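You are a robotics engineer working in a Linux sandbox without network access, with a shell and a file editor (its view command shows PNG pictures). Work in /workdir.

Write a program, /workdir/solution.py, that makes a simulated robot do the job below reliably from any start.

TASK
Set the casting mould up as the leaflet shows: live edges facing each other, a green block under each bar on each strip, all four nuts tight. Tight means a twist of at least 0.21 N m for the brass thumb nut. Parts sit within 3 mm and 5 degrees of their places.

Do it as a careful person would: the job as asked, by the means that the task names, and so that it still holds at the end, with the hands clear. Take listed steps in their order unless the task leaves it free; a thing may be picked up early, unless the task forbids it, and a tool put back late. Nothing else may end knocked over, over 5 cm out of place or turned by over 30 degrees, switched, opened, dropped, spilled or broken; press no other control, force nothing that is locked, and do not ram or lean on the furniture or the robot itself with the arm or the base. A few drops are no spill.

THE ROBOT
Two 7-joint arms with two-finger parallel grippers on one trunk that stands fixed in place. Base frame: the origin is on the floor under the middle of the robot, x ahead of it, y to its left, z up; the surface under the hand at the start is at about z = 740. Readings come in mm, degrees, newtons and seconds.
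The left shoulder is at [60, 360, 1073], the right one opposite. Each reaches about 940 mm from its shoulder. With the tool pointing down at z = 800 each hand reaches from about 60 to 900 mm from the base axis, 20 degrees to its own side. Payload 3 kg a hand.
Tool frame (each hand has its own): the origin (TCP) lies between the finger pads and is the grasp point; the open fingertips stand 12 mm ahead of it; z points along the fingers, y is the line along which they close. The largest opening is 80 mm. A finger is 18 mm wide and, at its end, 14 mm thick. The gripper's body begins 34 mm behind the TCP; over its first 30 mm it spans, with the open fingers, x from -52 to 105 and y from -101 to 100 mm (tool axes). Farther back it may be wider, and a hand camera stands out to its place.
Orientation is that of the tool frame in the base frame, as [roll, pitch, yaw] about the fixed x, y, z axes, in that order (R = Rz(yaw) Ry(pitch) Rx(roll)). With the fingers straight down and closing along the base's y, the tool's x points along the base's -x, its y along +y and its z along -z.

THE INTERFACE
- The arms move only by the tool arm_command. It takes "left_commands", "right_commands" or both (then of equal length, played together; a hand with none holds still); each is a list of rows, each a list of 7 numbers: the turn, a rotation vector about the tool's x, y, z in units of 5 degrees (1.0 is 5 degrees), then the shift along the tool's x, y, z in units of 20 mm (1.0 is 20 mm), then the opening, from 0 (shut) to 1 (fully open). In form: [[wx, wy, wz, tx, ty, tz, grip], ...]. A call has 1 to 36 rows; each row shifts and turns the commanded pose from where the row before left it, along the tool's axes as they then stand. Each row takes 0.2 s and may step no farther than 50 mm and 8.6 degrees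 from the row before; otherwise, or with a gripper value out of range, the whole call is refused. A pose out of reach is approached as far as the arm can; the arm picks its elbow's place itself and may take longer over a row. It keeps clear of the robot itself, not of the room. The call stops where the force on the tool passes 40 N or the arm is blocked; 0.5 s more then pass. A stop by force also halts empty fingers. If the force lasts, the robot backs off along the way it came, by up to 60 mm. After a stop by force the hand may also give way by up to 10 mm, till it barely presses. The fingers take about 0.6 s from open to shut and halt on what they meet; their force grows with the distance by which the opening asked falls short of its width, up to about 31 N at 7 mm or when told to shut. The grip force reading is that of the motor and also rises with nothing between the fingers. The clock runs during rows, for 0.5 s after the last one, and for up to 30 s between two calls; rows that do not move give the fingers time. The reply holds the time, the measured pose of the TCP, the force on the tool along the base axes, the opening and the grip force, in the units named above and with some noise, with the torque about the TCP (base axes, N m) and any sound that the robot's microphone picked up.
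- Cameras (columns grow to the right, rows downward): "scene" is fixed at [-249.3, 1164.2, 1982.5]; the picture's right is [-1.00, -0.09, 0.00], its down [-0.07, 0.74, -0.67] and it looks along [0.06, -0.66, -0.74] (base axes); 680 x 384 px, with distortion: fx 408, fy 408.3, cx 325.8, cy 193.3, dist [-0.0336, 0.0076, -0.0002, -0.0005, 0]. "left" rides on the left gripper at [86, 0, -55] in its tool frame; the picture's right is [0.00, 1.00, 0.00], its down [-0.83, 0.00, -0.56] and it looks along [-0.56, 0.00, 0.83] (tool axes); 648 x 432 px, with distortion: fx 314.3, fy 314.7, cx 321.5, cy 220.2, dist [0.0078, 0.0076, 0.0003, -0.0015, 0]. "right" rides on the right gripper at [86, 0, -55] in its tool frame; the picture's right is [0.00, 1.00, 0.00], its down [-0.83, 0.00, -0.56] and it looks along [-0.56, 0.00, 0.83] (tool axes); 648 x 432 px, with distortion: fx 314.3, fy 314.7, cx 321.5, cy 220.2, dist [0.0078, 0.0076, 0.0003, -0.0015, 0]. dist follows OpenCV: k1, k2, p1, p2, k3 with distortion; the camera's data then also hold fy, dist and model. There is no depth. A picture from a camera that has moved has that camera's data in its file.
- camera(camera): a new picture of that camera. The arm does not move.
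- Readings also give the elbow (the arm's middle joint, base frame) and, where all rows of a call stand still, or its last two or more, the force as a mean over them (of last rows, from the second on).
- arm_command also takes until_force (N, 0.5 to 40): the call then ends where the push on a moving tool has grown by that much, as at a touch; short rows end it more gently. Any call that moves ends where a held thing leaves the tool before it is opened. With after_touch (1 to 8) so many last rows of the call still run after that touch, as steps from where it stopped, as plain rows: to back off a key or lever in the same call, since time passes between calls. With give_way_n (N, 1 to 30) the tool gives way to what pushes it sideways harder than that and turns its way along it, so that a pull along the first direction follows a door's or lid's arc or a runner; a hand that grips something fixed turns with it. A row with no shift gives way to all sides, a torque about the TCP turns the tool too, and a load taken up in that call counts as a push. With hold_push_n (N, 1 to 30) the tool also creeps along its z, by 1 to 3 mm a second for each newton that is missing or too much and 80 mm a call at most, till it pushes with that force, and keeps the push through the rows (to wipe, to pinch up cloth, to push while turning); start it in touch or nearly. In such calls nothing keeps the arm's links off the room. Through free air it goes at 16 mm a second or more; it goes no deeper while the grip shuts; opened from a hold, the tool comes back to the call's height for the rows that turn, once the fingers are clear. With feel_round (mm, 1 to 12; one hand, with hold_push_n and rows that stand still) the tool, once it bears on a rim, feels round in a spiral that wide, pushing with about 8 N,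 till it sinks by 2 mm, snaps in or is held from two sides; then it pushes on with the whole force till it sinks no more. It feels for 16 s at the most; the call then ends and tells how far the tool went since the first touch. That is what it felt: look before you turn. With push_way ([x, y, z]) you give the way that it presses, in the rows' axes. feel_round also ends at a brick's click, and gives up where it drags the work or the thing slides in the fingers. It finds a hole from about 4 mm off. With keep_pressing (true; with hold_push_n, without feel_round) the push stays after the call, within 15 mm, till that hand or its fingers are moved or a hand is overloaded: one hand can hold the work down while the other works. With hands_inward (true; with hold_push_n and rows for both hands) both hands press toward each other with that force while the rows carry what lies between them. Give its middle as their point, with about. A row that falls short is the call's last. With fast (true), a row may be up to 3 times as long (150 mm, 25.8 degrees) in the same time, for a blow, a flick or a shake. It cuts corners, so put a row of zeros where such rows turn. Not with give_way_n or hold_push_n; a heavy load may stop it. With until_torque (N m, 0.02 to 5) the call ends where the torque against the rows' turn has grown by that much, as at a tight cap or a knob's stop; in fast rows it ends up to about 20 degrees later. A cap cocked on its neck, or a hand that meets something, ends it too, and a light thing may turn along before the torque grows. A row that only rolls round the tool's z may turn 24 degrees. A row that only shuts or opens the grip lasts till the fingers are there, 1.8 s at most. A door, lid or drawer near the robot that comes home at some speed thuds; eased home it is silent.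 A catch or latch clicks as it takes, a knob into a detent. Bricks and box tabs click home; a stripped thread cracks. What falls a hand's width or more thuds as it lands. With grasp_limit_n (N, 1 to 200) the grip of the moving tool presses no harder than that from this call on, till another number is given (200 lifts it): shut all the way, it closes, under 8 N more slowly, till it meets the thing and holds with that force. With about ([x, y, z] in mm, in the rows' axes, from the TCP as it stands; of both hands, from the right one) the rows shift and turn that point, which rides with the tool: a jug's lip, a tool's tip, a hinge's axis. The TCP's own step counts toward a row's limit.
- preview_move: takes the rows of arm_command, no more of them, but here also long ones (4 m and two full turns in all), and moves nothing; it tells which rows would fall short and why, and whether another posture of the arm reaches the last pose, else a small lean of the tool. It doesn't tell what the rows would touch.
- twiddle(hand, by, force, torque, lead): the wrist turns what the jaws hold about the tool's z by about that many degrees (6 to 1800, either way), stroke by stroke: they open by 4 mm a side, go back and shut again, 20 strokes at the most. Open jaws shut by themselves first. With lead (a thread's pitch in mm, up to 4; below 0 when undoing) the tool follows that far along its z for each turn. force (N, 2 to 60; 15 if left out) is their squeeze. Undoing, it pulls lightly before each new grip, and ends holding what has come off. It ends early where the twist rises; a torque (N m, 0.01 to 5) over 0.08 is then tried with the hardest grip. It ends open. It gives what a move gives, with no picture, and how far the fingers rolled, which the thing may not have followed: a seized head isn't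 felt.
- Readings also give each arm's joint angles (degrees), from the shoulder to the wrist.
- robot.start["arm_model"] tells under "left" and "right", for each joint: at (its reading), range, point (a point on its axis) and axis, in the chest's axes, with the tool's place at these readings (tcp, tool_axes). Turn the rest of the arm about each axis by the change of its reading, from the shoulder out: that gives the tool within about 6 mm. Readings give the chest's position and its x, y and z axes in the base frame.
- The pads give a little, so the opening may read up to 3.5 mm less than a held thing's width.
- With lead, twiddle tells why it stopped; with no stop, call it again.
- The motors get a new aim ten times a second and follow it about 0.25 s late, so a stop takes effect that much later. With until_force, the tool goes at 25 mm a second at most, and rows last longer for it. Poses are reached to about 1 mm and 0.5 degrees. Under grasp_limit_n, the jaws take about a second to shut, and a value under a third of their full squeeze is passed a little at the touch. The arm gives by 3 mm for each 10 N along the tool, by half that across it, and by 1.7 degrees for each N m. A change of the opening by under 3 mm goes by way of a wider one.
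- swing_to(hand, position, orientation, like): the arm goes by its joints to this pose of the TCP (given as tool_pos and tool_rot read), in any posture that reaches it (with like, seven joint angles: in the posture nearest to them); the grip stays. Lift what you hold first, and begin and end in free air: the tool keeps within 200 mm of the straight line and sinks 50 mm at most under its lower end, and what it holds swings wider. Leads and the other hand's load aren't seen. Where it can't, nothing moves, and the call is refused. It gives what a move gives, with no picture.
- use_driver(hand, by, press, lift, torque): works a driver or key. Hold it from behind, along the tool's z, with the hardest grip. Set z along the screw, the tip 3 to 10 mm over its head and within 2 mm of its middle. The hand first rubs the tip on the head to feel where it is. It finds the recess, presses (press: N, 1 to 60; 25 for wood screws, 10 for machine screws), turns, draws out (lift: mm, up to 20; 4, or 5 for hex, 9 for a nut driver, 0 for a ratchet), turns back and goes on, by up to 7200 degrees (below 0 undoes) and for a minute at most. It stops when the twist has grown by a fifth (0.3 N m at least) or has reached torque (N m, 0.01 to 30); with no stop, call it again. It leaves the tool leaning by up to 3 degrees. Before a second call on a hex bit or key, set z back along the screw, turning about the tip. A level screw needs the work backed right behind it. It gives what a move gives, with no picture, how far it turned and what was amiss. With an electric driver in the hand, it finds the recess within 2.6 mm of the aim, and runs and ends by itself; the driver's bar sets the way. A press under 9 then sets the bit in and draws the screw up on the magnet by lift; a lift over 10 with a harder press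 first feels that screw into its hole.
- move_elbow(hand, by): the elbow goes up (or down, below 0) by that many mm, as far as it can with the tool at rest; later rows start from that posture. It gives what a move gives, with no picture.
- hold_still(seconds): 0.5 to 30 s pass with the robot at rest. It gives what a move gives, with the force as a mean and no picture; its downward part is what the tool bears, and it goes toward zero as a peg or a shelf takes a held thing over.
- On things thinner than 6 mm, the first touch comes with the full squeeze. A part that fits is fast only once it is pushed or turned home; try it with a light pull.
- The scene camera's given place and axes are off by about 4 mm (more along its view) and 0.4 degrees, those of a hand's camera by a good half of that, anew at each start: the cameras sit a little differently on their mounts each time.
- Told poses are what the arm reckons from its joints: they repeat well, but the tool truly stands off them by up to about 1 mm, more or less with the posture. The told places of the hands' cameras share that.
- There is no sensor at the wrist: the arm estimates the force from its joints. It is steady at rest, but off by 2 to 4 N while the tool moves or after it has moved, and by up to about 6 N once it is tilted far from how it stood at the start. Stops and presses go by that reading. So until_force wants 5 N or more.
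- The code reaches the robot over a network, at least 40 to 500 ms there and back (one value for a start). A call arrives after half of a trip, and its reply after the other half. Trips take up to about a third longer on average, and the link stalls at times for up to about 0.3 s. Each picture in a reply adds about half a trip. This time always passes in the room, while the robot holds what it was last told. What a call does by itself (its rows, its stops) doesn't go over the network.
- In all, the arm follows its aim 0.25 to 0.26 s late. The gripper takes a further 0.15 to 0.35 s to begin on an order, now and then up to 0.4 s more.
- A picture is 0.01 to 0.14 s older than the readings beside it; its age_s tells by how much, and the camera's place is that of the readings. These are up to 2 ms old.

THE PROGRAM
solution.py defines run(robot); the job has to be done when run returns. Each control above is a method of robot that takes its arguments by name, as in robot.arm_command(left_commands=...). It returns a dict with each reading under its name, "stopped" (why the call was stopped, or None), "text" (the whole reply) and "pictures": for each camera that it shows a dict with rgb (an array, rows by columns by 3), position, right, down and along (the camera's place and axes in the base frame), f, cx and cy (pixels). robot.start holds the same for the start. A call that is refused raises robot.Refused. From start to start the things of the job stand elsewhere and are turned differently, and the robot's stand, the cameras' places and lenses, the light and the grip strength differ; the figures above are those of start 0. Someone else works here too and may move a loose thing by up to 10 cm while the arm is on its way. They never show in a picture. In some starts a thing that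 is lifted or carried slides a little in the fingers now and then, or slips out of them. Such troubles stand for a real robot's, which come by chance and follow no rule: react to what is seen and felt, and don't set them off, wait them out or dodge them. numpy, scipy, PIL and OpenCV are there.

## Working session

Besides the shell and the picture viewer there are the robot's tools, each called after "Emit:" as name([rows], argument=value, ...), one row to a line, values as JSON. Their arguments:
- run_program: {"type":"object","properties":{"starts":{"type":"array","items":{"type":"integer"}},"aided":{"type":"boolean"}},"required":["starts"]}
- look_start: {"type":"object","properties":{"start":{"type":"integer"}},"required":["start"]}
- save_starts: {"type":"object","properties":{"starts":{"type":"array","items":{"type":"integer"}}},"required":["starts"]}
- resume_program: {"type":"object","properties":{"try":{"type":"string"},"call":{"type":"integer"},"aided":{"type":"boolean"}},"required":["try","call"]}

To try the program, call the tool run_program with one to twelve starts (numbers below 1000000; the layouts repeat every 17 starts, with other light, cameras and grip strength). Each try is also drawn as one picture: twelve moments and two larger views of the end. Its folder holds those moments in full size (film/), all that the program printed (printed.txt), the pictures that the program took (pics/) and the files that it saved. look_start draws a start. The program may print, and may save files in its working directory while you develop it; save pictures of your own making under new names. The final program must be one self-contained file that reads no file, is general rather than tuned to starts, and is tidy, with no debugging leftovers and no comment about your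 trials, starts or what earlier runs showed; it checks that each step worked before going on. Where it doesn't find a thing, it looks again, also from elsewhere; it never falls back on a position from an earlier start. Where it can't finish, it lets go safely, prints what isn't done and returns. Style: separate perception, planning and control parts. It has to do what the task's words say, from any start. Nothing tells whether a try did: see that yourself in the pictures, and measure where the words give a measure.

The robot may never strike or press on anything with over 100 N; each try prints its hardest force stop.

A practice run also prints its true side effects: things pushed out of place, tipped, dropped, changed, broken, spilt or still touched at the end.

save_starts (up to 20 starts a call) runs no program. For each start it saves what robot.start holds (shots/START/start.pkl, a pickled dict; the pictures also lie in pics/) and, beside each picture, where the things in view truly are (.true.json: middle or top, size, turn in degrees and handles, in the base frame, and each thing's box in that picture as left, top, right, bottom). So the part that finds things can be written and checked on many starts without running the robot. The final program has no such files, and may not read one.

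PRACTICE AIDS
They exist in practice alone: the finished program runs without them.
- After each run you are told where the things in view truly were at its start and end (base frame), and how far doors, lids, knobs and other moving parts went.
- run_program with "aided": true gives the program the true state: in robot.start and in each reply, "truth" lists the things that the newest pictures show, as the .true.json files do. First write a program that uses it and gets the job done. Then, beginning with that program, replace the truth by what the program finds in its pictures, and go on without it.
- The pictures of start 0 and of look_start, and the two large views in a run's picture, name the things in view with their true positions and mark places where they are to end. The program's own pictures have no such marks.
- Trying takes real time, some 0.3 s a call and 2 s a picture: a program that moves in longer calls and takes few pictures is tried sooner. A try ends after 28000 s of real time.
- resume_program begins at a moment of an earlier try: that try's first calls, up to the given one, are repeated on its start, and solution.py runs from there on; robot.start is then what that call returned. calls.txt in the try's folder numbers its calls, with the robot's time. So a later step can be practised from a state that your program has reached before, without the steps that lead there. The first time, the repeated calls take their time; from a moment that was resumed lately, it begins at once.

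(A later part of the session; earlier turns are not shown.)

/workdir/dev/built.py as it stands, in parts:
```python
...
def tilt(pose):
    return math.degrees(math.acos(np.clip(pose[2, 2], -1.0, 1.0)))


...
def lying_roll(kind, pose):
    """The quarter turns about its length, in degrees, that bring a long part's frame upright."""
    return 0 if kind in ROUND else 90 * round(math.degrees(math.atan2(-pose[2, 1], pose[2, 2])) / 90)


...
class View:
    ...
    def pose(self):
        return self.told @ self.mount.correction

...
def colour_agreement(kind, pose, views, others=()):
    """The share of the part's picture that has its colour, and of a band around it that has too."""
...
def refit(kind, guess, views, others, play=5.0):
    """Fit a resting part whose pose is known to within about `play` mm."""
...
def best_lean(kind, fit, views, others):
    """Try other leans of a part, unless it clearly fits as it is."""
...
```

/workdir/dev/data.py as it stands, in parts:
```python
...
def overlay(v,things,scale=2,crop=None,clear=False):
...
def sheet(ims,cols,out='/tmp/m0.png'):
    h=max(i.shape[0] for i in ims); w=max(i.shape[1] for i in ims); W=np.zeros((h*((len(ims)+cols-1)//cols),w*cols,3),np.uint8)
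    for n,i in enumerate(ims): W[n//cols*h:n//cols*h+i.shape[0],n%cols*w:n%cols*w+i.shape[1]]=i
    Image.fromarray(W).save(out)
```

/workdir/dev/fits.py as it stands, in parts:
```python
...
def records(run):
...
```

```bash
cd /workdir && cat src/20_vision.py src/30_search.py
```

```text
# ======================================================================================
# Perception, 1: pictures, colours and the fitting of a known shape to its edges
# ======================================================================================

def ramp(values, low, high):
    return np.clip((values - low) / (high - low), 0.0, 1.0)


def glints(rgb, metal):
    """The small, very bright patches that border on the metal's own colour."""
    bright = (rgb[..., :2].min(axis=2) > 205).astype(np.uint8)
    count, labels, stats, _ = cv2.connectedComponentsWithStats(bright)
    beside = np.bincount(labels.ravel(), cv2.dilate(metal, np.ones((7, 7), np.uint8)).ravel(), count)
    keep = (stats[:, 2:4].max(axis=1) < 150) & (beside > 0.05 * stats[:, 4])
    keep[0] = False
    return cv2.morphologyEx(np.maximum(metal, keep[labels]), cv2.MORPH_CLOSE, np.ones((3, 3), np.uint8))


def colour_map(rgb, kind):
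    """For each pixel, how much it looks like the material of a kind of part (0 to 1)."""
    smooth = cv2.GaussianBlur(rgb, (0, 0), 0.7)
    haze = 4.0 if kind == "block" else -6.0
    red, green, blue = np.log(np.maximum(smooth - haze, 4.0)).transpose(2, 0, 1)
    warm, yellow = red - green, green - blue
    if kind == "base":
        return ramp(-np.hypot(warm, yellow), -0.24, -0.14) * ramp(smooth[..., 1], 60, 115)
    if kind == "bar":
        return ramp(blue - red, -0.28, -0.14) * ramp(warm, -0.26, -0.16) * ramp(red - blue, -0.45, -0.3)
    if kind.endswith("wall"):
        return ramp(-yellow, 0.14, 0.25) * ramp(-warm, 0.05, 0.2)
    if kind == "block":
        return ramp(yellow - warm / 2, 0.52, 0.66) * ramp(-warm, 0.24, 0.4) * ramp(smooth[..., 1], 18, 26)
    if kind == "red strip":
        return ramp(warm - yellow / 2, 0.33, 0.46) * ramp(yellow, -0.12, 0.02) * ramp(smooth[..., 0], 30, 55)
    if kind == "yellow strip":
        return ramp(yellow, 0.44, 0.56) * ramp(-warm, -0.5, -0.4) * ramp(warm, 0.03, 0.13) * ramp(smooth[..., 0], 40, 70)
    if kind == "nut":
        return glints(rgb, ramp(yellow, 0.46, 0.68) * ramp(-warm, -0.55, -0.42) * ramp(warm, -0.25, -0.1))
    grey = np.hypot(warm, yellow) < 0.2
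    warm, yellow = (shade - (np.median(shade[grey]) if grey.any() else 0.0) for shade in (warm, yellow))
    if kind == "mat":
        return ramp(yellow, 0.06, 0.12) * ramp(-warm, 0.12, 0.2)
    if kind == "cloth":
        return ramp(warm, 0.38, 0.46) * ramp(yellow, 0.1, 0.2)
    if kind == "basket":
        return np.maximum(ramp(-warm - yellow, 0.12, 0.2) * ramp(-yellow, 0.0, 0.05),
                          ramp(warm, 0.2, 0.3) * ramp(-yellow, 0.0, 0.1))
    return ramp(yellow, 0.15, 0.25) * ramp(warm, 0.04, 0.12) * ramp(-warm, -0.45, -0.38)


@dataclass
class Mount:
    """How a hand's camera truly sits, relative to where it is told to be."""
    correction: np.ndarray = field(default_factory=lambda: np.eye(4))
    calibrated: bool = False


class View:
    """A picture of a hand camera with the tool's pose and opening at that moment."""

    def __init__(self, picture, tool, opening, mount):
        self.pixels = np.asarray(picture["rgb"], np.uint8)
        self.height, self.width = self.pixels.shape[:2]
        self.focal = np.array([picture["f"], picture.get("fy", picture["f"])], float)
        self.centre = np.array([picture["cx"], picture["cy"]], float)
        self.distortion = np.asarray(picture.get("dist", np.zeros(5)), float)
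        self.told = shift(*picture["position"])
        axes = np.array([picture["right"], picture["down"], picture["along"]], float).T
        self.told[:3, :3] = Rotation.from_matrix(axes).as_matrix()
        self.tool, self.opening, self.mount = tool, opening, mount
        self.rgb = self.pixels.astype(np.float32)
        self._colours, self._clear = {}, {}

    @property
    def pose(self):
        return self.told @ self.mount.correction

    @property
    def eye(self):
        return self.pose[:3, 3]

    def colour(self, kind):
        if kind not in self._colours:
            self._colours[kind] = colour_map(self.rgb, kind).astype(np.float32)
        return self._colours[kind]

    def project(self, points):
        """Pixels and depths of points given in the base frame."""
        local = transform(inverse(self.pose), points)
        depth = np.maximum(local[..., 2], 1.0)
        x, y = np.clip(local[..., 0] / depth, -4, 4), np.clip(local[..., 1] / depth, -4, 4)
        k1, k2, p1, p2, k3 = self.distortion
        r2 = x * x + y * y
        capped = np.minimum(r2, 2.0)
        scale = 1 + capped * (k1 + capped * (k2 + capped * k3))
        bent = np.stack([x * scale + 2 * p1 * x * y + p2 * (r2 + 2 * x * x),
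                         y * scale + 2 * p2 * x * y + p1 * (r2 + 2 * y * y)], axis=-1)
        return bent * self.focal + self.centre, depth

    def paint(self, bodies):
        """The mask of convex bodies, each given by its corners in the base frame."""
        mask = np.zeros((self.height, self.width), np.uint8)
        for corners in bodies:
            pixels, depth = self.project(corners)
            if (depth > 5.0).sum() >= 3:
                hull = cv2.convexHull(np.round(pixels[depth > 5.0] * 8).astype(np.int32))
                cv2.fillConvexPoly(mask, hull, 1, shift=3)
        return mask

    def paint_things(self, things):
        """The mask of (kind, pose) pairs; of the base, only the studs."""
        return self.paint([transform(pose, solid.corners) for kind, pose in things
                           for solid in SHAPES[kind].solids[kind == "base":]])

    @property
    def clear(self):
        """The mask of pixels that show neither the fingers nor the picture's border."""
        calibrated = self.mount.calibrated
        if calibrated not in self._clear:
            fingers = self.paint(transform(self.tool, box_corners(finger_boxes(self.opening))))
            grow = 9 if calibrated else 35
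            clear = 1 - cv2.dilate(fingers, cv2.getStructuringElement(cv2.MORPH_ELLIPSE, (grow, grow)))
            clear[:4], clear[-3:], clear[:, :3], clear[:, -3:] = 0, 0, 0, 0
            self._clear[calibrated] = clear.astype(np.float32)
        return self._clear[calibrated]

    @staticmethod
    def sample(image, pixels, method=cv2.INTER_LINEAR):
        grid = np.asarray(pixels, np.float32).reshape(len(pixels), -1, 2)
        values = cv2.remap(image, grid, None, method, borderMode=cv2.BORDER_CONSTANT)
        return values.reshape(pixels.shape[:-1] + image.shape[2:])

    def shows(self, points):
        return self.sample(self.clear, self.project(points)[0]) > 0.99


def hidden_by(things, points, eye, margin):
    """Which points lie behind or right beside the things, given as (kind, pose) pairs."""
    hidden = np.zeros(len(points), bool)
    if not len(points):
        return hidden
    middle = points.mean(axis=0)
    spread = np.linalg.norm(points - middle, axis=1).max()
    for kind, pose in things:
        along = np.clip((pose[:3, 3] - middle) @ (eye - middle) / np.sum((eye - middle) ** 2), 0, 1)
        if np.linalg.norm(pose[:3, 3] - middle - along * (eye - middle)) < spread + SHAPES[kind].size[0]:
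            back = inverse(pose)
            for solid in SHAPES[kind].solids:
                hidden |= solid.hides(transform(back, points), transform(back, eye), margin)
    return hidden


def visible_edges(kind, pose, view, others):
    """The edge samples that a view should show: points and tangents in the part's frame,
    the way out of the part, and which of them lie on its outline."""
    shape = SHAPES[kind]
    core, tangent, normal_a, normal_b = (shape.edges[:, i:i + 3] for i in (0, 3, 6, 9))
    radius, recess = shape.edges[:, 12:13], shape.edges[:, 13] > 0
    eye = transform(inverse(pose), view.eye)
    sight = unit(eye - core)
    facing_a, facing_b = (normal_a * sight).sum(axis=1), (normal_b * sight).sum(axis=1)
    outline = (facing_a * facing_b < 0) & ~recess
    crease = (facing_a > 0.15) & ((facing_b > 0.15) | recess)
    upright_edge = np.abs(tangent[:, 2]) > 0.9
    crease &= ~upright_edge | ((normal_a * normal_b).sum(axis=1) < 0.5)
    middle = unit(normal_a + normal_b)
    across = unit(np.cross(tangent, sight))
    across *= np.where((across * middle).sum(axis=1, keepdims=True) < 0, -1, 1)
    points = core + radius * np.where(outline[:, None], across, middle)
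    keep = (outline | crease) & (np.abs((tangent * sight).sum(axis=1)) < 0.96)
    for solid in shape.self_hiding:
        keep &= ~solid.hides(points, eye, 0.0)
    world = transform(pose, points)
    keep &= view.shows(world)
    keep[keep] = ~hidden_by(others, world[keep], view.eye, 2.5 if kind == "base" else 0.8)
    return points[keep], tangent[keep], across[keep], outline[keep]


@dataclass
class Matches:
    """Edge samples of a part with the places where a picture shows those edges."""
    view: View
    points: np.ndarray
    pixels: np.ndarray
    normals: np.ndarray
    weights: np.ndarray
    outline: np.ndarray
    lengthwise: np.ndarray

    def residuals(self, pose):
        return ((self.view.project(transform(pose, self.points))[0] - self.pixels) * self.normals).sum(axis=1)

    def hits(self, pose):
        """Which samples have a clear edge within about a pixel, or 0.7 mm where that is more."""
        depth = self.view.project(transform(pose, self.points))[1]
        return (np.abs(self.residuals(pose)) < np.maximum(1.2, 0.7 * self.view.focal[0] / depth)) & (self.weights > 0.15)


def match_edges(kind, pose, view, others, reach):
    """Search across each visible edge, up to `reach` mm, for the step in the picture."""
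    points, tangents, outward, outline = visible_edges(kind, pose, view, others)
    if len(points) < 3:
        return None
    pixels, depth = view.project(transform(pose, points))
    along = unit(view.project(transform(pose, points + 0.2 * tangents))[0] - pixels)
    normals = np.c_[along[:, 1], -along[:, 0]]
    out = view.project(transform(pose, points + 0.2 * outward))[0] - pixels
    normals *= np.where((normals * out).sum(axis=1) < 0, -1, 1)[:, None]
    span = np.maximum(reach * view.focal[0] / depth, 2.0)
    spacing = np.maximum(span / 12, 0.4)
    offsets = spacing[:, None] * np.arange(-19, 20)
    line = pixels[:, None] + offsets[..., None] * normals[:, None]
    profile = sum(view.sample(view.rgb, line + side * along[:, None], cv2.INTER_CUBIC) for side in (-1, 0, 1)) / 3
    before, after = profile[:, 3:-7], profile[:, 7:-3]
    step = np.linalg.norm(after - before, axis=2)
    contrast = step / (np.linalg.norm(after + before, axis=2) / 2 + 40.0)
    colour = view.sample(view.colour(kind), line)
    inside, outside = np.maximum(colour[:, :-10], colour[:, 2:-8]), colour[:, 10:]
    if kind == "base":
        evidence = np.where((before - after).sum(axis=2) > 0, 1.0, 0.0) * (0.2 + inside)
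    elif kind == "bar":
        evidence = 0.3 + 0.7 * np.maximum(inside, outside)
    elif kind.endswith("strip"):
        evidence = 0.05 + np.where(outline[:, None], inside * (1 - 0.6 * outside), np.maximum(inside, outside))
    else:
        evidence = np.where(outline[:, None], 0.03 + inside * (1 - 0.8 * outside), 0.5 * np.maximum(inside, outside))
    offsets = offsets[:, 5:-5]
    usable = np.zeros(step.shape, bool)
    usable[:, 1:-1] = (step[:, 1:-1] >= step[:, :-2]) & (step[:, 1:-1] > step[:, 2:])
    usable &= (np.abs(offsets) <= span[:, None]) & (view.sample(view.clear, line[:, 5:-5]) > 0.99)
    strength = usable * np.tanh(contrast / 0.2) * evidence
    best = np.clip((strength * np.exp(-0.7 * (offsets / span[:, None]) ** 2)).argmax(axis=1), 1, step.shape[1] - 2)
    rows = np.arange(len(best))
    left, peak, right = (step[rows, best + i] for i in (-1, 0, 1))
    fine = np.clip(0.5 * (left - right) / np.minimum(left - 2 * peak + right, -1e-6), -1, 1)
    found = pixels + (offsets[rows, best] + fine * spacing)[:, None] * normals
    return Matches(view, points, found, normals, ramp(strength[rows, best], 0.05, 0.35), outline,
                   np.abs(tangents[:, 0]) > 0.8)


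def nudged(pose, step):
    """The pose after a shift (mm) and a turn (degrees) along its own axes."""
    return pose @ shift(*step[:3]) @ turn(*step[3:])


def pose_error(reference, pose):
    relative = inverse(reference) @ pose
    return np.r_[relative[:3, 3], rotation_vector(relative)]


def pose_jacobian(match, pose):
    """How the residuals of the matches change with a nudge of the part's pose."""
    view = match.view
    relative = inverse(view.pose) @ pose
    local = transform(relative, match.points)
    gradient = match.normals * view.focal / local[:, 2:]
    gradient = np.c_[gradient, -(gradient * local[:, :2]).sum(axis=1) / local[:, 2]]
    own = gradient @ relative[:3, :3]
    part = np.c_[own, np.radians(np.cross(match.points, own))]
    camera = -np.c_[gradient, np.radians(np.cross(local, gradient))]
    return part, camera


@dataclass
class Fit:
    """A part's pose as the pictures show it, and how well they bear it out."""
    pose: np.ndarray
    support: float = 0.0
    count: int = 0
    spread: np.ndarray = field(default_factory=lambda: np.full(6, 99.0))
    score: float = 0.0


def fit_shape(kind, guess, views, freedom, reach=4.0, others=(), mount=None):
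    """Refine a pose on the edges in the views. `freedom` is how far it may be off along and about
    its own axes. With a mount, that camera's seat on its hand is refined as well."""
    pose = guess.copy()
    prior = 1.0 / np.r_[freedom, (3.0, 3.0, 3.0, 0.3, 0.3, 0.3) if mount else ()] ** 2
    size = len(prior)
    reaches = [reach] + [reach * 0.6 ** i for i in range(8) if reach * 0.6 ** i > 1.0] + [0.8]
    for reach in reaches:
        matches = [m for m in (match_edges(kind, pose, view, others, reach) for view in views) if m]
        if not matches:
            return Fit(guess)
        for _ in range(3):
            offset = np.r_[pose_error(guess, pose), pose_error(np.eye(4), mount.correction) if mount else ()]
            normal, slope = np.diag(prior), prior * offset
            for match in matches:
                residuals = match.residuals(pose)
                scale = max(0.35, 0.25 * reach * match.view.focal[0] / np.linalg.norm(match.view.eye - pose[:3, 3]))
                weights = match.weights / (1 + (residuals / scale) ** 2) / max(scale, 0.7) ** 2
                jacobian = np.hstack(pose_jacobian(match, pose))[:, :size]
                normal = normal + jacobian.T @ (jacobian * weights[:, None])
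                slope = slope + jacobian.T @ (weights * residuals)
            step = -np.linalg.solve(normal, slope)
            pose = nudged(pose, step[:6])
            if mount:
                mount.correction = nudged(mount.correction, step[6:])
    hits = np.concatenate([m.hits(pose) for m in matches])
    votes = np.concatenate([np.where(m.outline | (kind == "base"), 1.0, 0.4) for m in matches])
    lengthwise = np.concatenate([m.lengthwise for m in matches])
    support = float(hits @ votes / (votes.sum() + 2.0))
    if kind not in ROUND and (~lengthwise).sum() > 10:
< truncated lines 305-309 >
...ent(kind, pose, views, others=()):
    """The share of the part's picture that has its colour, and of a band around it that has too."""
    shape = SHAPES[kind]
    sums = np.zeros(4)
    for view in views:
        body = view.paint([transform(pose, solid.corners) for solid in shape.solids])
        if not body.any():
            continue
        x, y, width, height = cv2.boundingRect(body)
        window = np.s_[max(y - 12, 0):y + height + 12, max(x - 12, 0):x + width + 12]
        core = transform(pose, 0.8 * shape.skin)
        in_front = [thing for thing in others if hidden_by([thing], core, view.eye, -0.5).any()]
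        unhidden, open_ground = (view.clear[window] * (1 - cv2.dilate(view.paint_things(things)[window], np.ones((3, 3))))
                                 for things in (in_front, others))
        face = view.paint([transform(pose, corners) for corners in shape.coloured])[window]
        inner = cv2.erode(face, np.ones((3, 3), np.uint8)) * unhidden
        band = int(np.clip(2.5 * view.focal[0] / np.linalg.norm(view.eye - pose[:3, 3]), 3, 8))
        grown = [cv2.dilate(body[window], np.ones((2 * n + 1, 2 * n + 1), np.uint8)) for n in (1, band + 1)]
        ring = (grown[1] - grown[0]) * open_ground
        colour = view.colour(kind)[window]
        sums += (colour * inner).sum(), inner.sum(), (colour * ring).sum(), ring.sum()
    return sums[0] / (sums[1] + 10.0), sums[2] / (sums[3] + 10.0)


# ======================================================================================
# Perception, 2: finding parts in a set of pictures
# ======================================================================================

SURE_SCORE = {"bar": 0.72, "nut": 0.58, "block": 0.66}
FAIR_SCORE = 0.42


class Plan:
    """A square grid over a patch of the bench, onto which pictures are laid at a chosen height."""

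    def __init__(self, low, high, cell):
        self.low, self.cell = np.array(low, float), cell
        self.xy = np.stack(np.meshgrid(*(np.arange(a, b, cell) for a, b in zip(low, high))), axis=-1)

    def lay(self, views, layer, heights):
        """The mean over the views of what `layer(view)` shows at all of the heights at once."""
        total, weight = 0.0, 0.0
        for view in views:
            pixels = [view.project(np.dstack([self.xy, np.full(self.xy.shape[:2], z)]))[0] for z in heights]
            value = np.min([view.sample(layer(view), p) for p in pixels], axis=0)
            seen = np.min([view.sample(view.clear, p) for p in pixels], axis=0)
            seen = seen / np.sum((self.xy - view.eye[:2]) ** 2 + (view.eye[2] - heights[0]) ** 2 / 2, axis=2)
            seen = seen[..., None] if value.ndim == 3 else seen
            total, weight = total + seen * value, weight + seen
        return (total / np.maximum(weight, 1e-12)).astype(np.float32)

    def cover(self, things, margin):
        """The mask of cells under the things."""
        mask = np.zeros(self.xy.shape[:2], np.uint8)
        for kind, pose in things:
            for solid in SHAPES[kind].solids:
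                cells = (transform(pose, solid.corners)[:, :2] - self.low) / self.cell
                cv2.fillConvexPoly(mask, cv2.convexHull(np.round(cells).astype(np.int32)), 1)
        return cv2.distanceTransform(1 - mask, cv2.DIST_L2, 3) <= margin / self.cell

    def peaks(self, image, template, length, width, count):
        """Where a template of this length and width fits best: (strength, x, y, heading)."""
        rows, columns = image.shape[:2]
        side = int(math.hypot(rows, columns))
        best, angles = np.zeros((rows, columns), np.float32), np.zeros((rows, columns))
        for angle in np.arange(0, 180, max(3.0, 500 / length)) if length > 30 else (0, 45):
            warp = cv2.getRotationMatrix2D((columns / 2, rows / 2), angle, 1.0)
            warp[:, 2] += (side - columns) / 2, (side - rows) / 2
            turned = cv2.warpAffine(image, warp, (side, side))

            def means(along, across, *offsets):
                blurred = cv2.blur(turned, (round(along / self.cell) | 1, round(across / self.cell) | 1))
                return [np.roll(blurred, (-round(y / self.cell), -round(x / self.cell)), (0, 1)) for x, y in offsets]

            strength = cv2.warpAffine(template(means, length, width), warp, (columns, rows), flags=cv2.WARP_INVERSE_MAP)
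            angles[strength > best] = angle
            best = np.maximum(best, strength)
        found = []
        while len(found) < count and best.max() > 0.1:
            cell = np.unravel_index(best.argmax(), best.shape)
            found.append((float(best[cell]), *self.xy[cell], angles[cell]))
            local = (self.xy - self.xy[cell]) @ turn(z=angles[cell])[:2, :2]
            best[(np.abs(local) < (0.5 * length + 6, 0.5 * width + 9)).all(axis=2)] = 0
        return found


def patch_template(means, length, width):
    """A patch of a colour with none of that colour around it."""
    flanks = means(length, 9, (0, width / 2 + 10), (0, -width / 2 - 10))
    ends = means(9, width, (length / 2 + 10, 0), (-length / 2 - 10, 0))
    return means(length, width, (0, 0))[0] - 0.3 * sum(flanks) - 0.15 * sum(ends)


def frame_template(means, length, width):
    """A patch of a colour whose middle may be covered."""
    inner = means(length - 6, 15, (0, width / 2 - 10), (0, 10 - width / 2))
    inner += means(15, width - 6, (length / 2 - 10, 0), (10 - length / 2, 0))
    outer = means(length, 9, (0, width / 2 + 8), (0, -width / 2 - 8)) + means(9, width, (length / 2 + 8, 0), (-length / 2 - 8, 0))
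    return (sum(inner) - 0.7 * sum(outer)) / 4


def bar_template(means, length, width):
    """A grey band, greyer, lighter or darker than both sides, with a dark spot near each end."""
    band, left, right = means(length - 50, 9, (0, 0), (0, width / 2 + 9), (0, -width / 2 - 9))
    steps = np.stack([band - left, band - right])
    ridge = np.maximum(steps[..., 1].min(axis=0), -steps[..., 1].max(axis=0))
    sides = np.maximum(steps[..., 0].min(axis=0), 0.6 * np.tanh(4 * ridge))
    spots = means(6, 6, (STUD_Y, 0), (STUD_Y - 15, 0), (-STUD_Y, 0), (15 - STUD_Y, 0))
    holes = np.minimum(*((spots[i + 1] - spots[i]) @ (0.3, 1.0) for i in (0, 2)))
    return (band[..., 0] * sides * (0.3 + 0.7 * np.tanh(5 * np.maximum(holes, 0)))).astype(np.float32)


def bar_layer(view):
    return np.dstack([view.colour("bar"), np.log((view.rgb[..., 1] + 20.0) / 140)])


def attitudes(kind, fallen):
    """The ways a part can rest: groups of turns that give the same outline from above."""
    half, over, side = turn(z=180), turn(x=180), turn(x=90)
    if kind in ROUND or kind == "base" or (kind in ("bar", "short wall") and not fallen):
        return [[np.eye(4)]]
    if kind in ("bar", "short wall"):
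        return [[np.eye(4)], [side]]
    if not fallen:
        return [[np.eye(4), half]]
    if kind == "long wall":
        return [[np.eye(4), half], [side, inverse(side)]]
    return [[np.eye(4), half, over, half @ over], [inverse(side), half @ inverse(side)]]


def judged(kind, fit, views, others):
    """The fit with its score: do both the edges and the colours bear it out?"""
    inside, around = colour_agreement(kind, fit.pose, views, others)
    if kind in ("bar", "base"):
        around = 0.0
    fit.score = fit.support * min(1.0, 0.2 + inside) * (1 - around) * min(1.0, fit.count / 15)
    if kind not in ROUND:
        rolled = math.degrees(math.asin(np.abs(fit.pose[2, 1:3]).min()))
        fit.score *= 1 - 0.3 * ramp(rolled, 3.0, 8.0)
    return fit


def showing(views, point, count):
    """The nearest few views that have the point in their picture."""
    def within(view):
        pixel, depth = view.project(point)
        return depth > 20 and -40 < pixel[0] < view.width + 40 and -40 < pixel[1] < view.height + 40
    return sorted(filter(within, views), key=lambda view: np.linalg.norm(view.eye - point))[:count]


def refit(kind, guess, views, others, play=5.0):
    """Fit a resting part whose pose is known to within about `play` mm."""
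    if kind in ROUND:
        freedom = (play, play, play, 8.0, 8.0, 0.01)
    elif kind == "base":
        freedom = (play, play, 0.5, 0.05, 0.05, play / 2)
    else:
        freedom = (play, play, play / 2, 1.0, 2.0, play / 2)
    return judged(kind, fit_shape(kind, guess, views, freedom, play, others), views, others)


def best_lean(kind, fit, views, others):
    """Try other leans of a part, unless it clearly fits as it is."""
    if fit.score > (0.85 if kind in ROUND else 0.6) or fit.score < 0.1:
        return fit
    middle, few = shift(*fit.pose[:3, 3]), views[:3]
    if kind in ROUND:
        leans = (30, 60, 90, 130) if kind == "nut" else (35, 90)
        turns = [np.eye(4), turn(x=180)] + [turn(z=z) @ turn(x=lean) for lean in leans for z in range(0, 360, 45)]
        starts, freedom, reach = [middle @ t for t in turns], (3, 3, 3, 12, 12, 0.01), 2.5
    else:
        length = SHAPES[kind].size[0]
        starts = [middle @ turn(z=heading(fit.pose)) @ turn(y=math.degrees(math.asin(rise / length))) @ turn(x=roll)
                  for rise in (0, -18, 18, -38, 38) for roll in range(0, 180 if kind in ("bar", "short wall") else 360, 30)]
        freedom, reach = (8, 8, 8, 12, 4, 4), 8.0
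    rough = [judged(kind, fit_shape(kind, start, few, freedom, reach, others), few, others) for start in starts]
    fits = [refit(kind, f.pose, views, others, 2.0) for f in sorted(rough, key=lambda f: -f.score)[:3]]
    return max([fit] + fits, key=lambda f: f.score - 0.03 * (tilt(f.pose) > 5))


def search(kind, views, plan, known, count, levels=(TABLE_Z, TABLE_Z + BOARD_HEIGHT), fallen=False):
    """Up to `count` parts of a kind that the views show on the plan, apart from the known things."""
    solid = [thing for thing in known if thing[0] != "base"]
    guesses = []
    for turns, level in itertools.product(attitudes(kind, fallen), levels):
        length, width, height = np.abs(turns[0][:3, :3]) @ SHAPES[kind].size
        top = level + height
        if kind == "bar":
            image, template = plan.lay(views, bar_layer, [top]), bar_template
        else:
            heights = [top] if kind == "base" or kind.endswith("strip") else [level + 0.3 * height, top - 1]
            free = ~plan.cover([(k, pose) for k, pose in solid if level + 3 < pose[2, 3] < top + 12], 3)
            image, template = plan.lay(views, lambda view: view.colour(kind), heights) * free, patch_template
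        if kind in ROUND:
            length, width = 0.85 * length, 0.85 * width
        for strength, x, y, angle in plan.peaks(image, template, length, width, count + 3):
            middle = shift(x, y, top if kind == "base" else level + height / 2) @ turn(z=angle)
            guesses += [(strength, middle @ t) for t in turns]
    strongest = max((strength for strength, _ in guesses), default=0.0)
    fits = [refit(kind, pose, showing(views, pose[:3, 3], 5), known, 5.0 if kind in ROUND else 8.0)
            for strength, pose in guesses if strength > 0.25 * strongest]

    def taken(fit):
        return any(overlap(kind, fit.pose, *thing) for thing in solid + [(kind, f.pose) for f in found])

    found, tries = [], itertools.count()
    for fit in sorted(fits, key=lambda fit: -fit.score):
        if fit.score > 0.1 and not taken(fit):
            near = showing(views, fit.pose[:3, 3], 5)
            if kind not in ROUND:
                fit = refit(kind, fit.pose, near, known, 3.0)
            if kind in ROUND or fallen and sum(f.score > 0.6 for f in found) < count and next(tries) < 3:
                fit = best_lean(kind, fit, near, known)
            if fit.score > 0.3 and TABLE_Z - 6 < lowest(kind, fit.pose) < max(levels) + 12 and not taken(fit):
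                found.append(fit)
    return sorted(found, key=lambda fit: -fit.score)[:count]


def search_laden_base(last, load, views):
    """The base within a hand's length of its last pose; `load` holds its parts, with poses in its own frame."""
    plan = Plan(last[:2, 3] - 330, last[:2, 3] + 330, 3.0)
    image = plan.lay(views, lambda view: view.colour("base"), [last[2, 3]])
    guesses = [last] + [shift(x, y, last[2, 3]) @ turn(z=heading(last) + wrap(angle - heading(last), 180))
                        for _, x, y, angle in plan.peaks(image, frame_template, *SHAPES["base"].size[:2], 3)]
    fits = [fit_shape("base", guess @ shift(x, y), views, (9, 9, 0.5, 0.05, 0.05, 4.5), 9.0,
                      [(kind, guess @ shift(x, y) @ pose) for kind, pose in load])
            for guess in guesses for x, y in ((0, 0), (12, 0), (-12, 0), (0, 12), (0, -12))]
    return max((fit for fit in fits if fit.support > 0.4), key=lambda fit: fit.support, default=None)


def overlap(kind, pose, other_kind, other_pose):
    """Whether a part would stand well inside another thing."""
    line = np.outer(np.linspace(-0.4, 0.4, 9), (SHAPES[kind].size[0], 0, 0))
    points = transform(inverse(other_pose) @ pose, line)
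    return bool(np.mean(SHAPES[other_kind].solids[0].depth_outside(points) < (10.0 if kind == other_kind else 5.0)) > 0.4)


def confirm(kind, guess, views, others):
    """The fit of a part that should be near the guess, or None if the views don't bear that out."""
    starts = [guess, guess @ turn(z=180)] if kind == "long wall" else [guess]
    for play in (3.0, 8.0):
        fit = max((refit(kind, start, views, others, play) for start in starts), key=lambda fit: fit.score)
        if kind in ROUND:
            fit = best_lean(kind, fit, views, others)
        if fit.score > (0.6 if kind in ROUND else 0.45):
            return fit
    return None


def fit_held(kind, guess, view, others):
    """The fit of a part between the fingers. One picture tells little about distance, so the simplest
    account wins: the part is where it was taken, or it has slid down, or it has moved along the pads."""
    def fitted(along, down, swing, reach, drop=0.0):
        sideways = 1.5 if kind.endswith("strip") else 0.4
        freedom = (along, sideways, down, 0.7, swing, 0.01 if kind in ROUND else sideways)
        return judged(kind, fit_shape(kind, raised(guess, -drop), [view], freedom, reach, others), [view], others)

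    best = fitted(0.3, 0.3, 0.4, 2.0)
    moved = np.linalg.norm(pose_error(guess, best.pose)[[0, 2]]) > 1.0
    if moved or best.score < 0.6:
        slid = max((fitted(0.3, play, play / 3, play) for play in (4.0, 10.0)), key=lambda fit: fit.score)
        if slid.pose[2, 3] < guess[2, 3] and slid.score > best.score + (-0.03 if moved else 0.1):
            best = slid
    for drop in (3.0, 6.0):
        slid = fitted(0.3, 1.5, 0.6, 2.0, drop)
        if best.pose[2, 3] - slid.pose[2, 3] > 2.8 and slid.count > best.count + 2 and slid.score > best.score + 0.02:
            best = slid
    for play in (4.0, 8.0, 14.0):
        if best.score < 0.6:
            best = max(best, fitted(play, play, 1.5 * play, play), key=lambda fit: fit.score + 0.17 * (fit is best))
    return best
```

```bash
cd /workdir && cat dev/fits.py dev/t7.py dev/data.py dev/t13.py dev/t15.py dev/tplan.py; sed -n 300,312p src/20_vision.py; ls runs/025_start1 runs/025_start1/pics | head -30
```

```text
from data import *
import pickle
def records(run):
    fits,joints=pickle.load(open(f'/workdir/runs/{run}/fits.pkl','rb'))
    files=[f for f in sorted(glob.glob(f'/workdir/runs/{run}/pics/*.json')) if 'scene' not in f and 'true' not in f and os.path.exists(f[:-5]+'.png')]
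    pos=np.array([json.load(open(f))['position'] for f in files]); num=np.array([int(os.path.basename(f).split('_')[0]) for f in files])
    def views(r):
        out=[]
        for v in r['views']:
            d=np.linalg.norm(pos-v['told'][:3,3],axis=1); c=np.where(d<0.01)[0]
            if not len(c): return None
            i=c[np.argmin(np.abs(num[c]-1.36*r['n']))]
            w=View(load(files[i][:-5]+'.png'),v['tool'],v['opening'],Mount(v['correction'],True)); w.file=files[i]; out.append(w)
        return out
    return fits,views,joints
from fits import *
import collections
np.set_printoptions(precision=1)
D=collections.defaultdict(list)
for run in sys.argv[1:]:
    F,V,_=records(run); prev=None
    for r in F:
        if r['what']!='held' or r['n']>600: continue
        vs=V(r)
        if not vs: continue
        v=vs[0]; k=r['kind']
        g=v.tool@prev[1] if prev and r['n']==prev[0]+2 else r['guess']
        f=fit_held(k,g,v,r['others']); prev=(r['n'],inverse(v.tool)@f.pose)
        c=[t for t in r['truth'] or [] if KN.get(t['name'])==k]
        def err(P): return v.tool[:3,:3].T@(P[:3,3]-min(c,key=lambda t:np.linalg.norm(t['centre']-P[:3,3]))['centre']) if c else np.zeros(3)
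        D[k].append((err(g),err(r['fit']),err(f.pose)))
        if np.abs(err(f.pose)).max()>1.7 or f.score<0.5: print(run,r['n'],k,f'{f.score:.2f}','guess',err(g),'old',err(r['fit']),'new',err(f.pose),pose_error(g,f.pose)[3:])
for k,d in D.items():
    d=np.array(d); print(k,len(d),*[f'{n} mean {d[:,i].mean(0)} sd {d[:,i].std(0)}' for i,n in ((1,'old'),(2,'new'))])
import sys,glob,json,os; sys.path.insert(0,'/workdir/dev')
os.environ['OMP_NUM_THREADS']='1'; os.environ['OPENBLAS_NUM_THREADS']='1'
from built import *
from vt import load
from PIL import Image
np.set_printoptions(precision=2,suppress=True,linewidth=160)
KN={'brass thumb nut':'nut','hold-down bar':'bar','long mould wall':'long wall','short mould wall':'short wall','mould base':'base','pressure block':'block','red live-edge strip':'red strip','yellow live-edge strip':'yellow strip'}
NOM=shift(85.7,0,-54.2); NOM[:3,:3]=np.array([[0,1,0],[-0.8265,0,-0.5629],[-0.5629,0,0.8265]]).T
SURV={int(d.split('start')[1]):d for d in glob.glob('/workdir/runs/00[89]_start*')}
def getview(f,mounts,opening=80):
    p=load(f); h=f.split('_')[-1][:-4]; v=View(p,None,opening,mounts[h]); v.tool=v.told@inverse(NOM); v.hand=h; v.file=f; return v
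def survey(s):
    d=SURV[s]; mounts={'left':Mount(),'right':Mount()}
    vs=[getview(f,mounts) for f in sorted(glob.glob(d+'/pics/*.png')) if 'scene' not in f and '/000' not in f]
    T=[]
    for t in json.load(open(d+'/truth.json')):
        if t['name'] in KN:
            P=shift(*t['centre'])@turn(z=t['yaw']); k=KN[t['name']]
            if k=='base': P[2,3]=758
            T.append((k,P,t['tilt']))
    return vs,mounts,T
def overlay(v,things,scale=2,crop=None,clear=False):
    im=v.pixels.copy()
    if clear: im[v.clear<0.5]=im[v.clear<0.5]//2+np.array([100,0,0],np.uint8)
    im=cv2.resize(im,None,fx=scale,fy=scale,interpolation=cv2.INTER_CUBIC)
    for k,P in things:
        pts=visible_edges(k,P,v,[])[0]
        if len(pts):
            for u in v.project(transform(P,pts))[0]: cv2.circle(im,(int((u[0]+.5)*scale),int((u[1]+.5)*scale)),1,(255,0,255),-1)
    if crop is not None:
        u=v.project(crop[0])[0]*scale; h=int(crop[1]*scale); im=cv2.getRectSubPix(im,(2*h,2*h),(float(u[0]),float(u[1])))
    return im
def sheet(ims,cols,out='/tmp/m0.png'):
    h=max(i.shape[0] for i in ims); w=max(i.shape[1] for i in ims); W=np.zeros((h*((len(ims)+cols-1)//cols),w*cols,3),np.uint8)
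    for n,i in enumerate(ims): W[n//cols*h:n//cols*h+i.shape[0],n%cols*w:n%cols*w+i.shape[1]]=i
    Image.fromarray(W).save(out)
from tplan import *
np.set_printoptions(precision=0,suppress=True,linewidth=200)
def one(s):
    sc=scene_of(s); out=[f'== {s}']; rng=np.random.default_rng(s)
    for kind,roll in (('short wall',90),('long wall',-90),('red strip',90),('yellow strip',180),('bar',90)):
        p=[p for p in sc.parts if p.kind==kind][0]; keep=p.pose
        spots=free_spots(sc,p,roll)
        if not spots: out.append(f'  {kind} no spot'); continue
        p.pose=spots[rng.integers(len(spots))]
        t=time.time(); tr=plan_next(sc,[p],[x for st in STEPS for x in st if x.kind==kind]); t=time.time()-t
        if not tr: out.append(f'  {kind} NO PLAN {p.pose[:3,3]} {heading(p.pose):.0f} {t:.1f}s'); p.pose=keep; continue
        side,hold,g=tr.side,tr.hold,tr.goal; o=f'  {kind} {p.pose[:3,3]} h{heading(p.pose):.0f} {t:.1f}s c{tr.cost:.0f}'
        while g and g.relay:
            other=OTHER_SIDE[side]
            o+=f' | {side} {g.pose[:3,3]} h{heading(g.pose):.0f} {twist_and_lean(side,g.pose@hold.pose)} {twist_and_lean(other,g.pose@g.relay.pose)}'
            side,hold=other,g.relay; t=time.time()
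            g=plan_onward(sc,side,p,hold,[x for st in STEPS for x in st if x.kind==kind]); o+=f' {time.time()-t:.1f}s'
        out.append(o+f' -> {g and g.pose[:3,3]} {g and round(g.cost)} {g and bool(g.slot)}'); p.pose=keep
    return '\n'.join(out)
if __name__=='__main__':
    with Pool(2) as p:
        for o in p.imap(one,[int(a) for a in sys.argv[1:]]): print(o,flush=True)
from tplan import *
np.set_printoptions(precision=0,suppress=True,linewidth=200)
def one(s):
    sc=scene_of(s); out=[]; rng=np.random.default_rng(s)
    for step in STEPS[:3]:
        for slot in step:
            p=[p for p in sc.parts if p.kind==slot.kind and not p.slot][0]; keep=p.pose; goal=sc.base@slot.pose
            if 'wall' in p.kind:
                n=0
                for it in range(12):
                    u=rng.uniform(0.05,1); xy=keep[:2,3]+(goal-keep)[:2,3]*u+rng.normal(0,20,2)
                    h=heading(keep)+u*wrap(heading(goal)-heading(keep),180)+rng.normal(0,10)
                    P=shift(*xy,746)@turn(z=h)@turn(x=rng.choice([90,-90]))
                    under=sc.bench.plan.cover([(p.kind,P)],0); hs=sc.bench.height[under]
                    if (under&sc.bench.plan.cover(sc.things(p),0)).any() or hs.max()>750: continue
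                    p.pose=raised(P,hs.max()-740); n+=1
                    tr=plan_next(sc,[p],step); res='direct' if tr and tr.goal.relay else 'stage' if tr else 'NONE'
                    if not tr:
                        pts=sc.points(); src=any(best_goal(sc,pts,sd,hd,[Goal(p.pose)],(16.,10.,6.)) for hd in holds(p.kind,lying_roll(p.kind,p.pose)) for sd in SHOULDERS)
                        res+=f' source {src} goals {len(staging_goals(sc,p,step,free_spots(sc,p,90)))} spots {len(free_spots(sc,p,90))}'
                    out.append(f'{s} {p.kind} {p.pose[:3,3]} in base {(inverse(sc.base)@p.pose)[:2,3]} h{heading(inverse(sc.base)@p.pose):.0f} {res}')
                    if n==1: break
            p.slot,p.pose=slot,goal
    return '\n'.join(out)
if __name__=='__main__':
    with Pool(2) as p:
        for o in p.imap(one,[int(a) for a in sys.argv[1:]]): print(o,flush=True)
from show import *
import time
from multiprocessing import Pool
def scene_of(s):
    vs,T,known=prep(s); sc=Scene(); B=known[0][1]
    if B[0,1]<0: B=B@turn(z=180)
    B[2,3]=758; sc.base=B; sc.parts=[Part(k,P) for k,P in known[1:]]; sc.bench=Bench(vs[:8],Plan((180,-660),(1100,860),4.0),known)
    for p in sc.parts:
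        p.pose=sc.grounded(p.kind,p.pose)
    return sc
def one(s):
    sc=scene_of(s); out=[f'== {s} base {sc.base[:3,3]} {heading(sc.base):.0f}']
    for step in STEPS:
        for it in range(9):
            slots=sc.open_slots(step)
            if not slots: break
            parts=[p for p in sc.parts if not p.slot and p.kind in [x.kind for x in slots]]
            t=time.time(); tr=plan_next(sc,parts,slots); t=time.time()-t
            if not tr:
                out.append(f'  NO PLAN {[(p.kind,p.pose[:3,3].round(),round(tilt(p.pose))) for p in parts]} {t:.1f}s')
                for x in slots:
                    p=[p for p in parts if not p.slot and p.kind==x.kind]
                    if p: p[0].slot=x; p[0].pose=sc.base@x.pose
                break
            a=twist_and_lean(tr.side,tr.grasp); b=twist_and_lean(tr.side,tr.goal.pose@tr.hold.pose)
            if tr.cost>LIM or not tr.goal.slot or t>3:
                out.append(f'  {tr.part.kind:12s} {tr.part.pose[:3,3].round()} t{tilt(tr.part.pose):.0f} {tr.side:5s} hold {tr.hold.pose[:3,3].round()} p{tr.hold.pitch:.0f} c {tr.hold.cost:.0f}+{tr.source.cost:.0f}+{tr.goal.cost:.0f} play {tr.source.opening-tr.hold.width:.0f} {a.round()} {b.round()} '+('' if tr.goal.slot else f'STAGE {tr.goal.pose[:3,3].round()} t{tilt(tr.goal.pose):.0f}')+f' {t:.1f}s')
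            tr.part.slot=tr.goal.slot; tr.part.pose=tr.goal.pose if tr.goal.slot else upright(tr.goal.pose)
            if not tr.goal.slot: tr.part.pose=raised(tr.part.pose,lowest(tr.part.kind,tr.goal.pose)-lowest(tr.part.kind,tr.part.pose))
    return '\n'.join(out)
LIM=22
if __name__=='__main__':
    print(CAMERA.round(2))
    with Pool(2) as p:
        for o in p.imap(one,[int(a) for a in sys.argv[1:]] or range(1,17)): print(o,flush=True)
    hits = np.concatenate([m.hits(pose) for m in matches])
    votes = np.concatenate([np.where(m.outline | (kind == "base"), 1.0, 0.4) for m in matches])
    lengthwise = np.concatenate([m.lengthwise for m in matches])
    support = float(hits @ votes / (votes.sum() + 2.0))
    if kind not in ROUND and (~lengthwise).sum() > 10:
        support = math.sqrt(support * (hits @ (votes * ~lengthwise) + 1) / (votes @ ~lengthwise + 2))
    return Fit(pose, support, int(hits.sum()), np.sqrt(np.diag(np.linalg.inv(normal)))[:6])


def colour_agreement(kind, pose, views, others=()):
    """The share of the part's picture that has its colour, and of a band around it that has too."""
    shape = SHAPES[kind]
    sums = np.zeros(4)
runs/025_start1:
calls.txt
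film
film.png
fits.pkl
pics
printed.txt
solution.py
state_0074.bin
state_0093.bin
state_0110.bin
state_0210.bin
state_0229.bin
state_0273.bin
state_0296.bin

runs/025_start1/pics:
000_left.json
000_left.png
000_right.json
000_right.png
000_scene.json
000_scene.png
006_left.json
006_left.png
009_left.json
009_left.png
013_left.json
013_left.png
016_left.json
```

```bash
cd /workdir && cat > dev/t16.py <<'E'
from fits import *
ims=[]
for run in ('025_start1','025_start2','025_start6','025_start9'):
    F,V,_=records(run); n=0
    for r in F:
        if r['what']=='confirm' and r['kind']=='long wall' and lying_roll('long wall',r['guess']):
            vs=V(r); t=min([t for t in r['truth'] if t['name']=='long mould wall'],key=lambda t:np.linalg.norm(t['centre']-r['guess'][:3,3]))
            f=refit('long wall',r['guess'],vs,r['others'],3.0); b=best_lean('long wall',f,vs,r['others'])
            print(run,r['n'],len(vs),'true',t['centre'],t['tilt'],'| refit',f.pose[:3,3],round(tilt(f.pose)),f'sup {f.support:.2f} sc {f.score:.2f}',np.round(colour_agreement('long wall',f.pose,vs,r['others']),2),'| lean',b.pose[:3,3],round(tilt(b.pose)),f'sup {b.support:.2f} sc {b.score:.2f}')
            if n==0: ims+=[overlay(v,[('long wall',b.pose)],1) for v in vs[:2]]
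            n+=1
sheet(ims,2)
E
cd dev && python3 t16.py
```

```text
025_start1 108 2 true [501.0, 149.0, 751.0] 75 | refit [501.22 149.06 748.45] 82 sup 0.49 sc 0.34 [0.99 0.01] | lean [500.81 149.19 749.21] 94 sup 0.43 sc 0.40
025_start2 110 2 true [609.0, 236.0, 760.0] 75 | refit [609.46 234.76 758.73] 74 sup 0.87 sc 0.61 [0.97 0.  ] | lean [609.46 234.76 758.73] 74 sup 0.87 sc 0.61
025_start2 118 2 true [609.0, 236.0, 760.0] 75 | refit [609.34 235.48 759.  ] 74 sup 0.83 sc 0.58 [0.95 0.  ] | lean [609.34 235.48 759.  ] 74 sup 0.83 sc 0.58
025_start2 126 2 true [609.0, 236.0, 760.0] 75 | refit [609.73 235.46 759.44] 74 sup 0.83 sc 0.58 [0.96 0.  ] | lean [609.73 235.46 759.44] 74 sup 0.83 sc 0.58
025_start2 134 2 true [609.0, 236.0, 760.0] 75 | refit [609.79 235.42 759.49] 74 sup 0.75 sc 0.53 [0.96 0.  ] | lean [609.79 235.43 759.49] 74 sup 0.76 sc 0.53
025_start2 142 2 true [609.0, 236.0, 760.0] 75 | refit [609.8  235.44 759.48] 74 sup 0.75 sc 0.53 [0.96 0.  ] | lean [609.8  235.44 759.48] 74 sup 0.75 sc 0.53
025_start2 150 2 true [609.0, 236.0, 760.0] 75 | refit [609.73 235.51 759.34] 74 sup 0.74 sc 0.52 [0.96 0.  ] | lean [609.73 235.52 759.35] 74 sup 0.75 sc 0.53
025_start6 82 2 true [449.0, 237.0, 761.0] 91 | refit [449.08 236.46 759.72] 91 sup 0.62 sc 0.62 [0.99 0.  ] | lean [449.08 236.46 759.72] 91 sup 0.62 sc 0.62
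025_start6 90 2 true [449.0, 237.0, 761.0] 91 | refit [449.47 236.31 759.27] 91 sup 0.63 sc 0.63 [0.99 0.  ] | lean [449.47 236.31 759.27] 91 sup 0.63 sc 0.63
025_start6 98 2 true [449.0, 237.0, 761.0] 91 | refit [449.57 236.14 758.71] 91 sup 0.55 sc 0.55 [0.99 0.  ] | lean [449.09 236.52 759.59] 91 sup 0.62 sc 0.62
025_start6 106 2 true [449.0, 237.0, 761.0] 91 | refit [449.84 236.24 759.  ] 91 sup 0.55 sc 0.55 [0.99 0.  ] | lean [449.83 236.31 759.16] 91 sup 0.59 sc 0.59
025_start6 114 2 true [449.0, 237.0, 761.0] 91 | refit [449.73 236.22 759.46] 91 sup 0.61 sc 0.61 [0.99 0.  ] | lean [449.73 236.22 759.46] 91 sup 0.61 sc 0.61
025_start6 122 2 true [449.0, 237.0, 761.0] 91 | refit [449.81 236.21 759.3 ] 91 sup 0.62 sc 0.61 [0.99 0.  ] | lean [449.81 236.21 759.3 ] 91 sup 0.62 sc 0.61
025_start9 82 2 true [552.0, 436.0, 760.0] 106 | refit [552.35 434.79 759.16] 106 sup 0.68 sc 0.48 [0.97 0.  ] | lean [552.38 434.79 759.16] 106 sup 0.69 sc 0.48
025_start9 90 2 true [552.0, 436.0, 760.0] 106 | refit [552.34 434.86 759.15] 106 sup 0.67 sc 0.47 [0.97 0.  ] | lean [552.34 434.86 759.17] 106 sup 0.69 sc 0.48
025_start9 98 2 true [552.0, 436.0, 760.0] 106 | refit [552.44 434.9  759.34] 106 sup 0.63 sc 0.44 [0.97 0.  ] | lean [552.43 434.89 759.33] 106 sup 0.64 sc 0.45
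```

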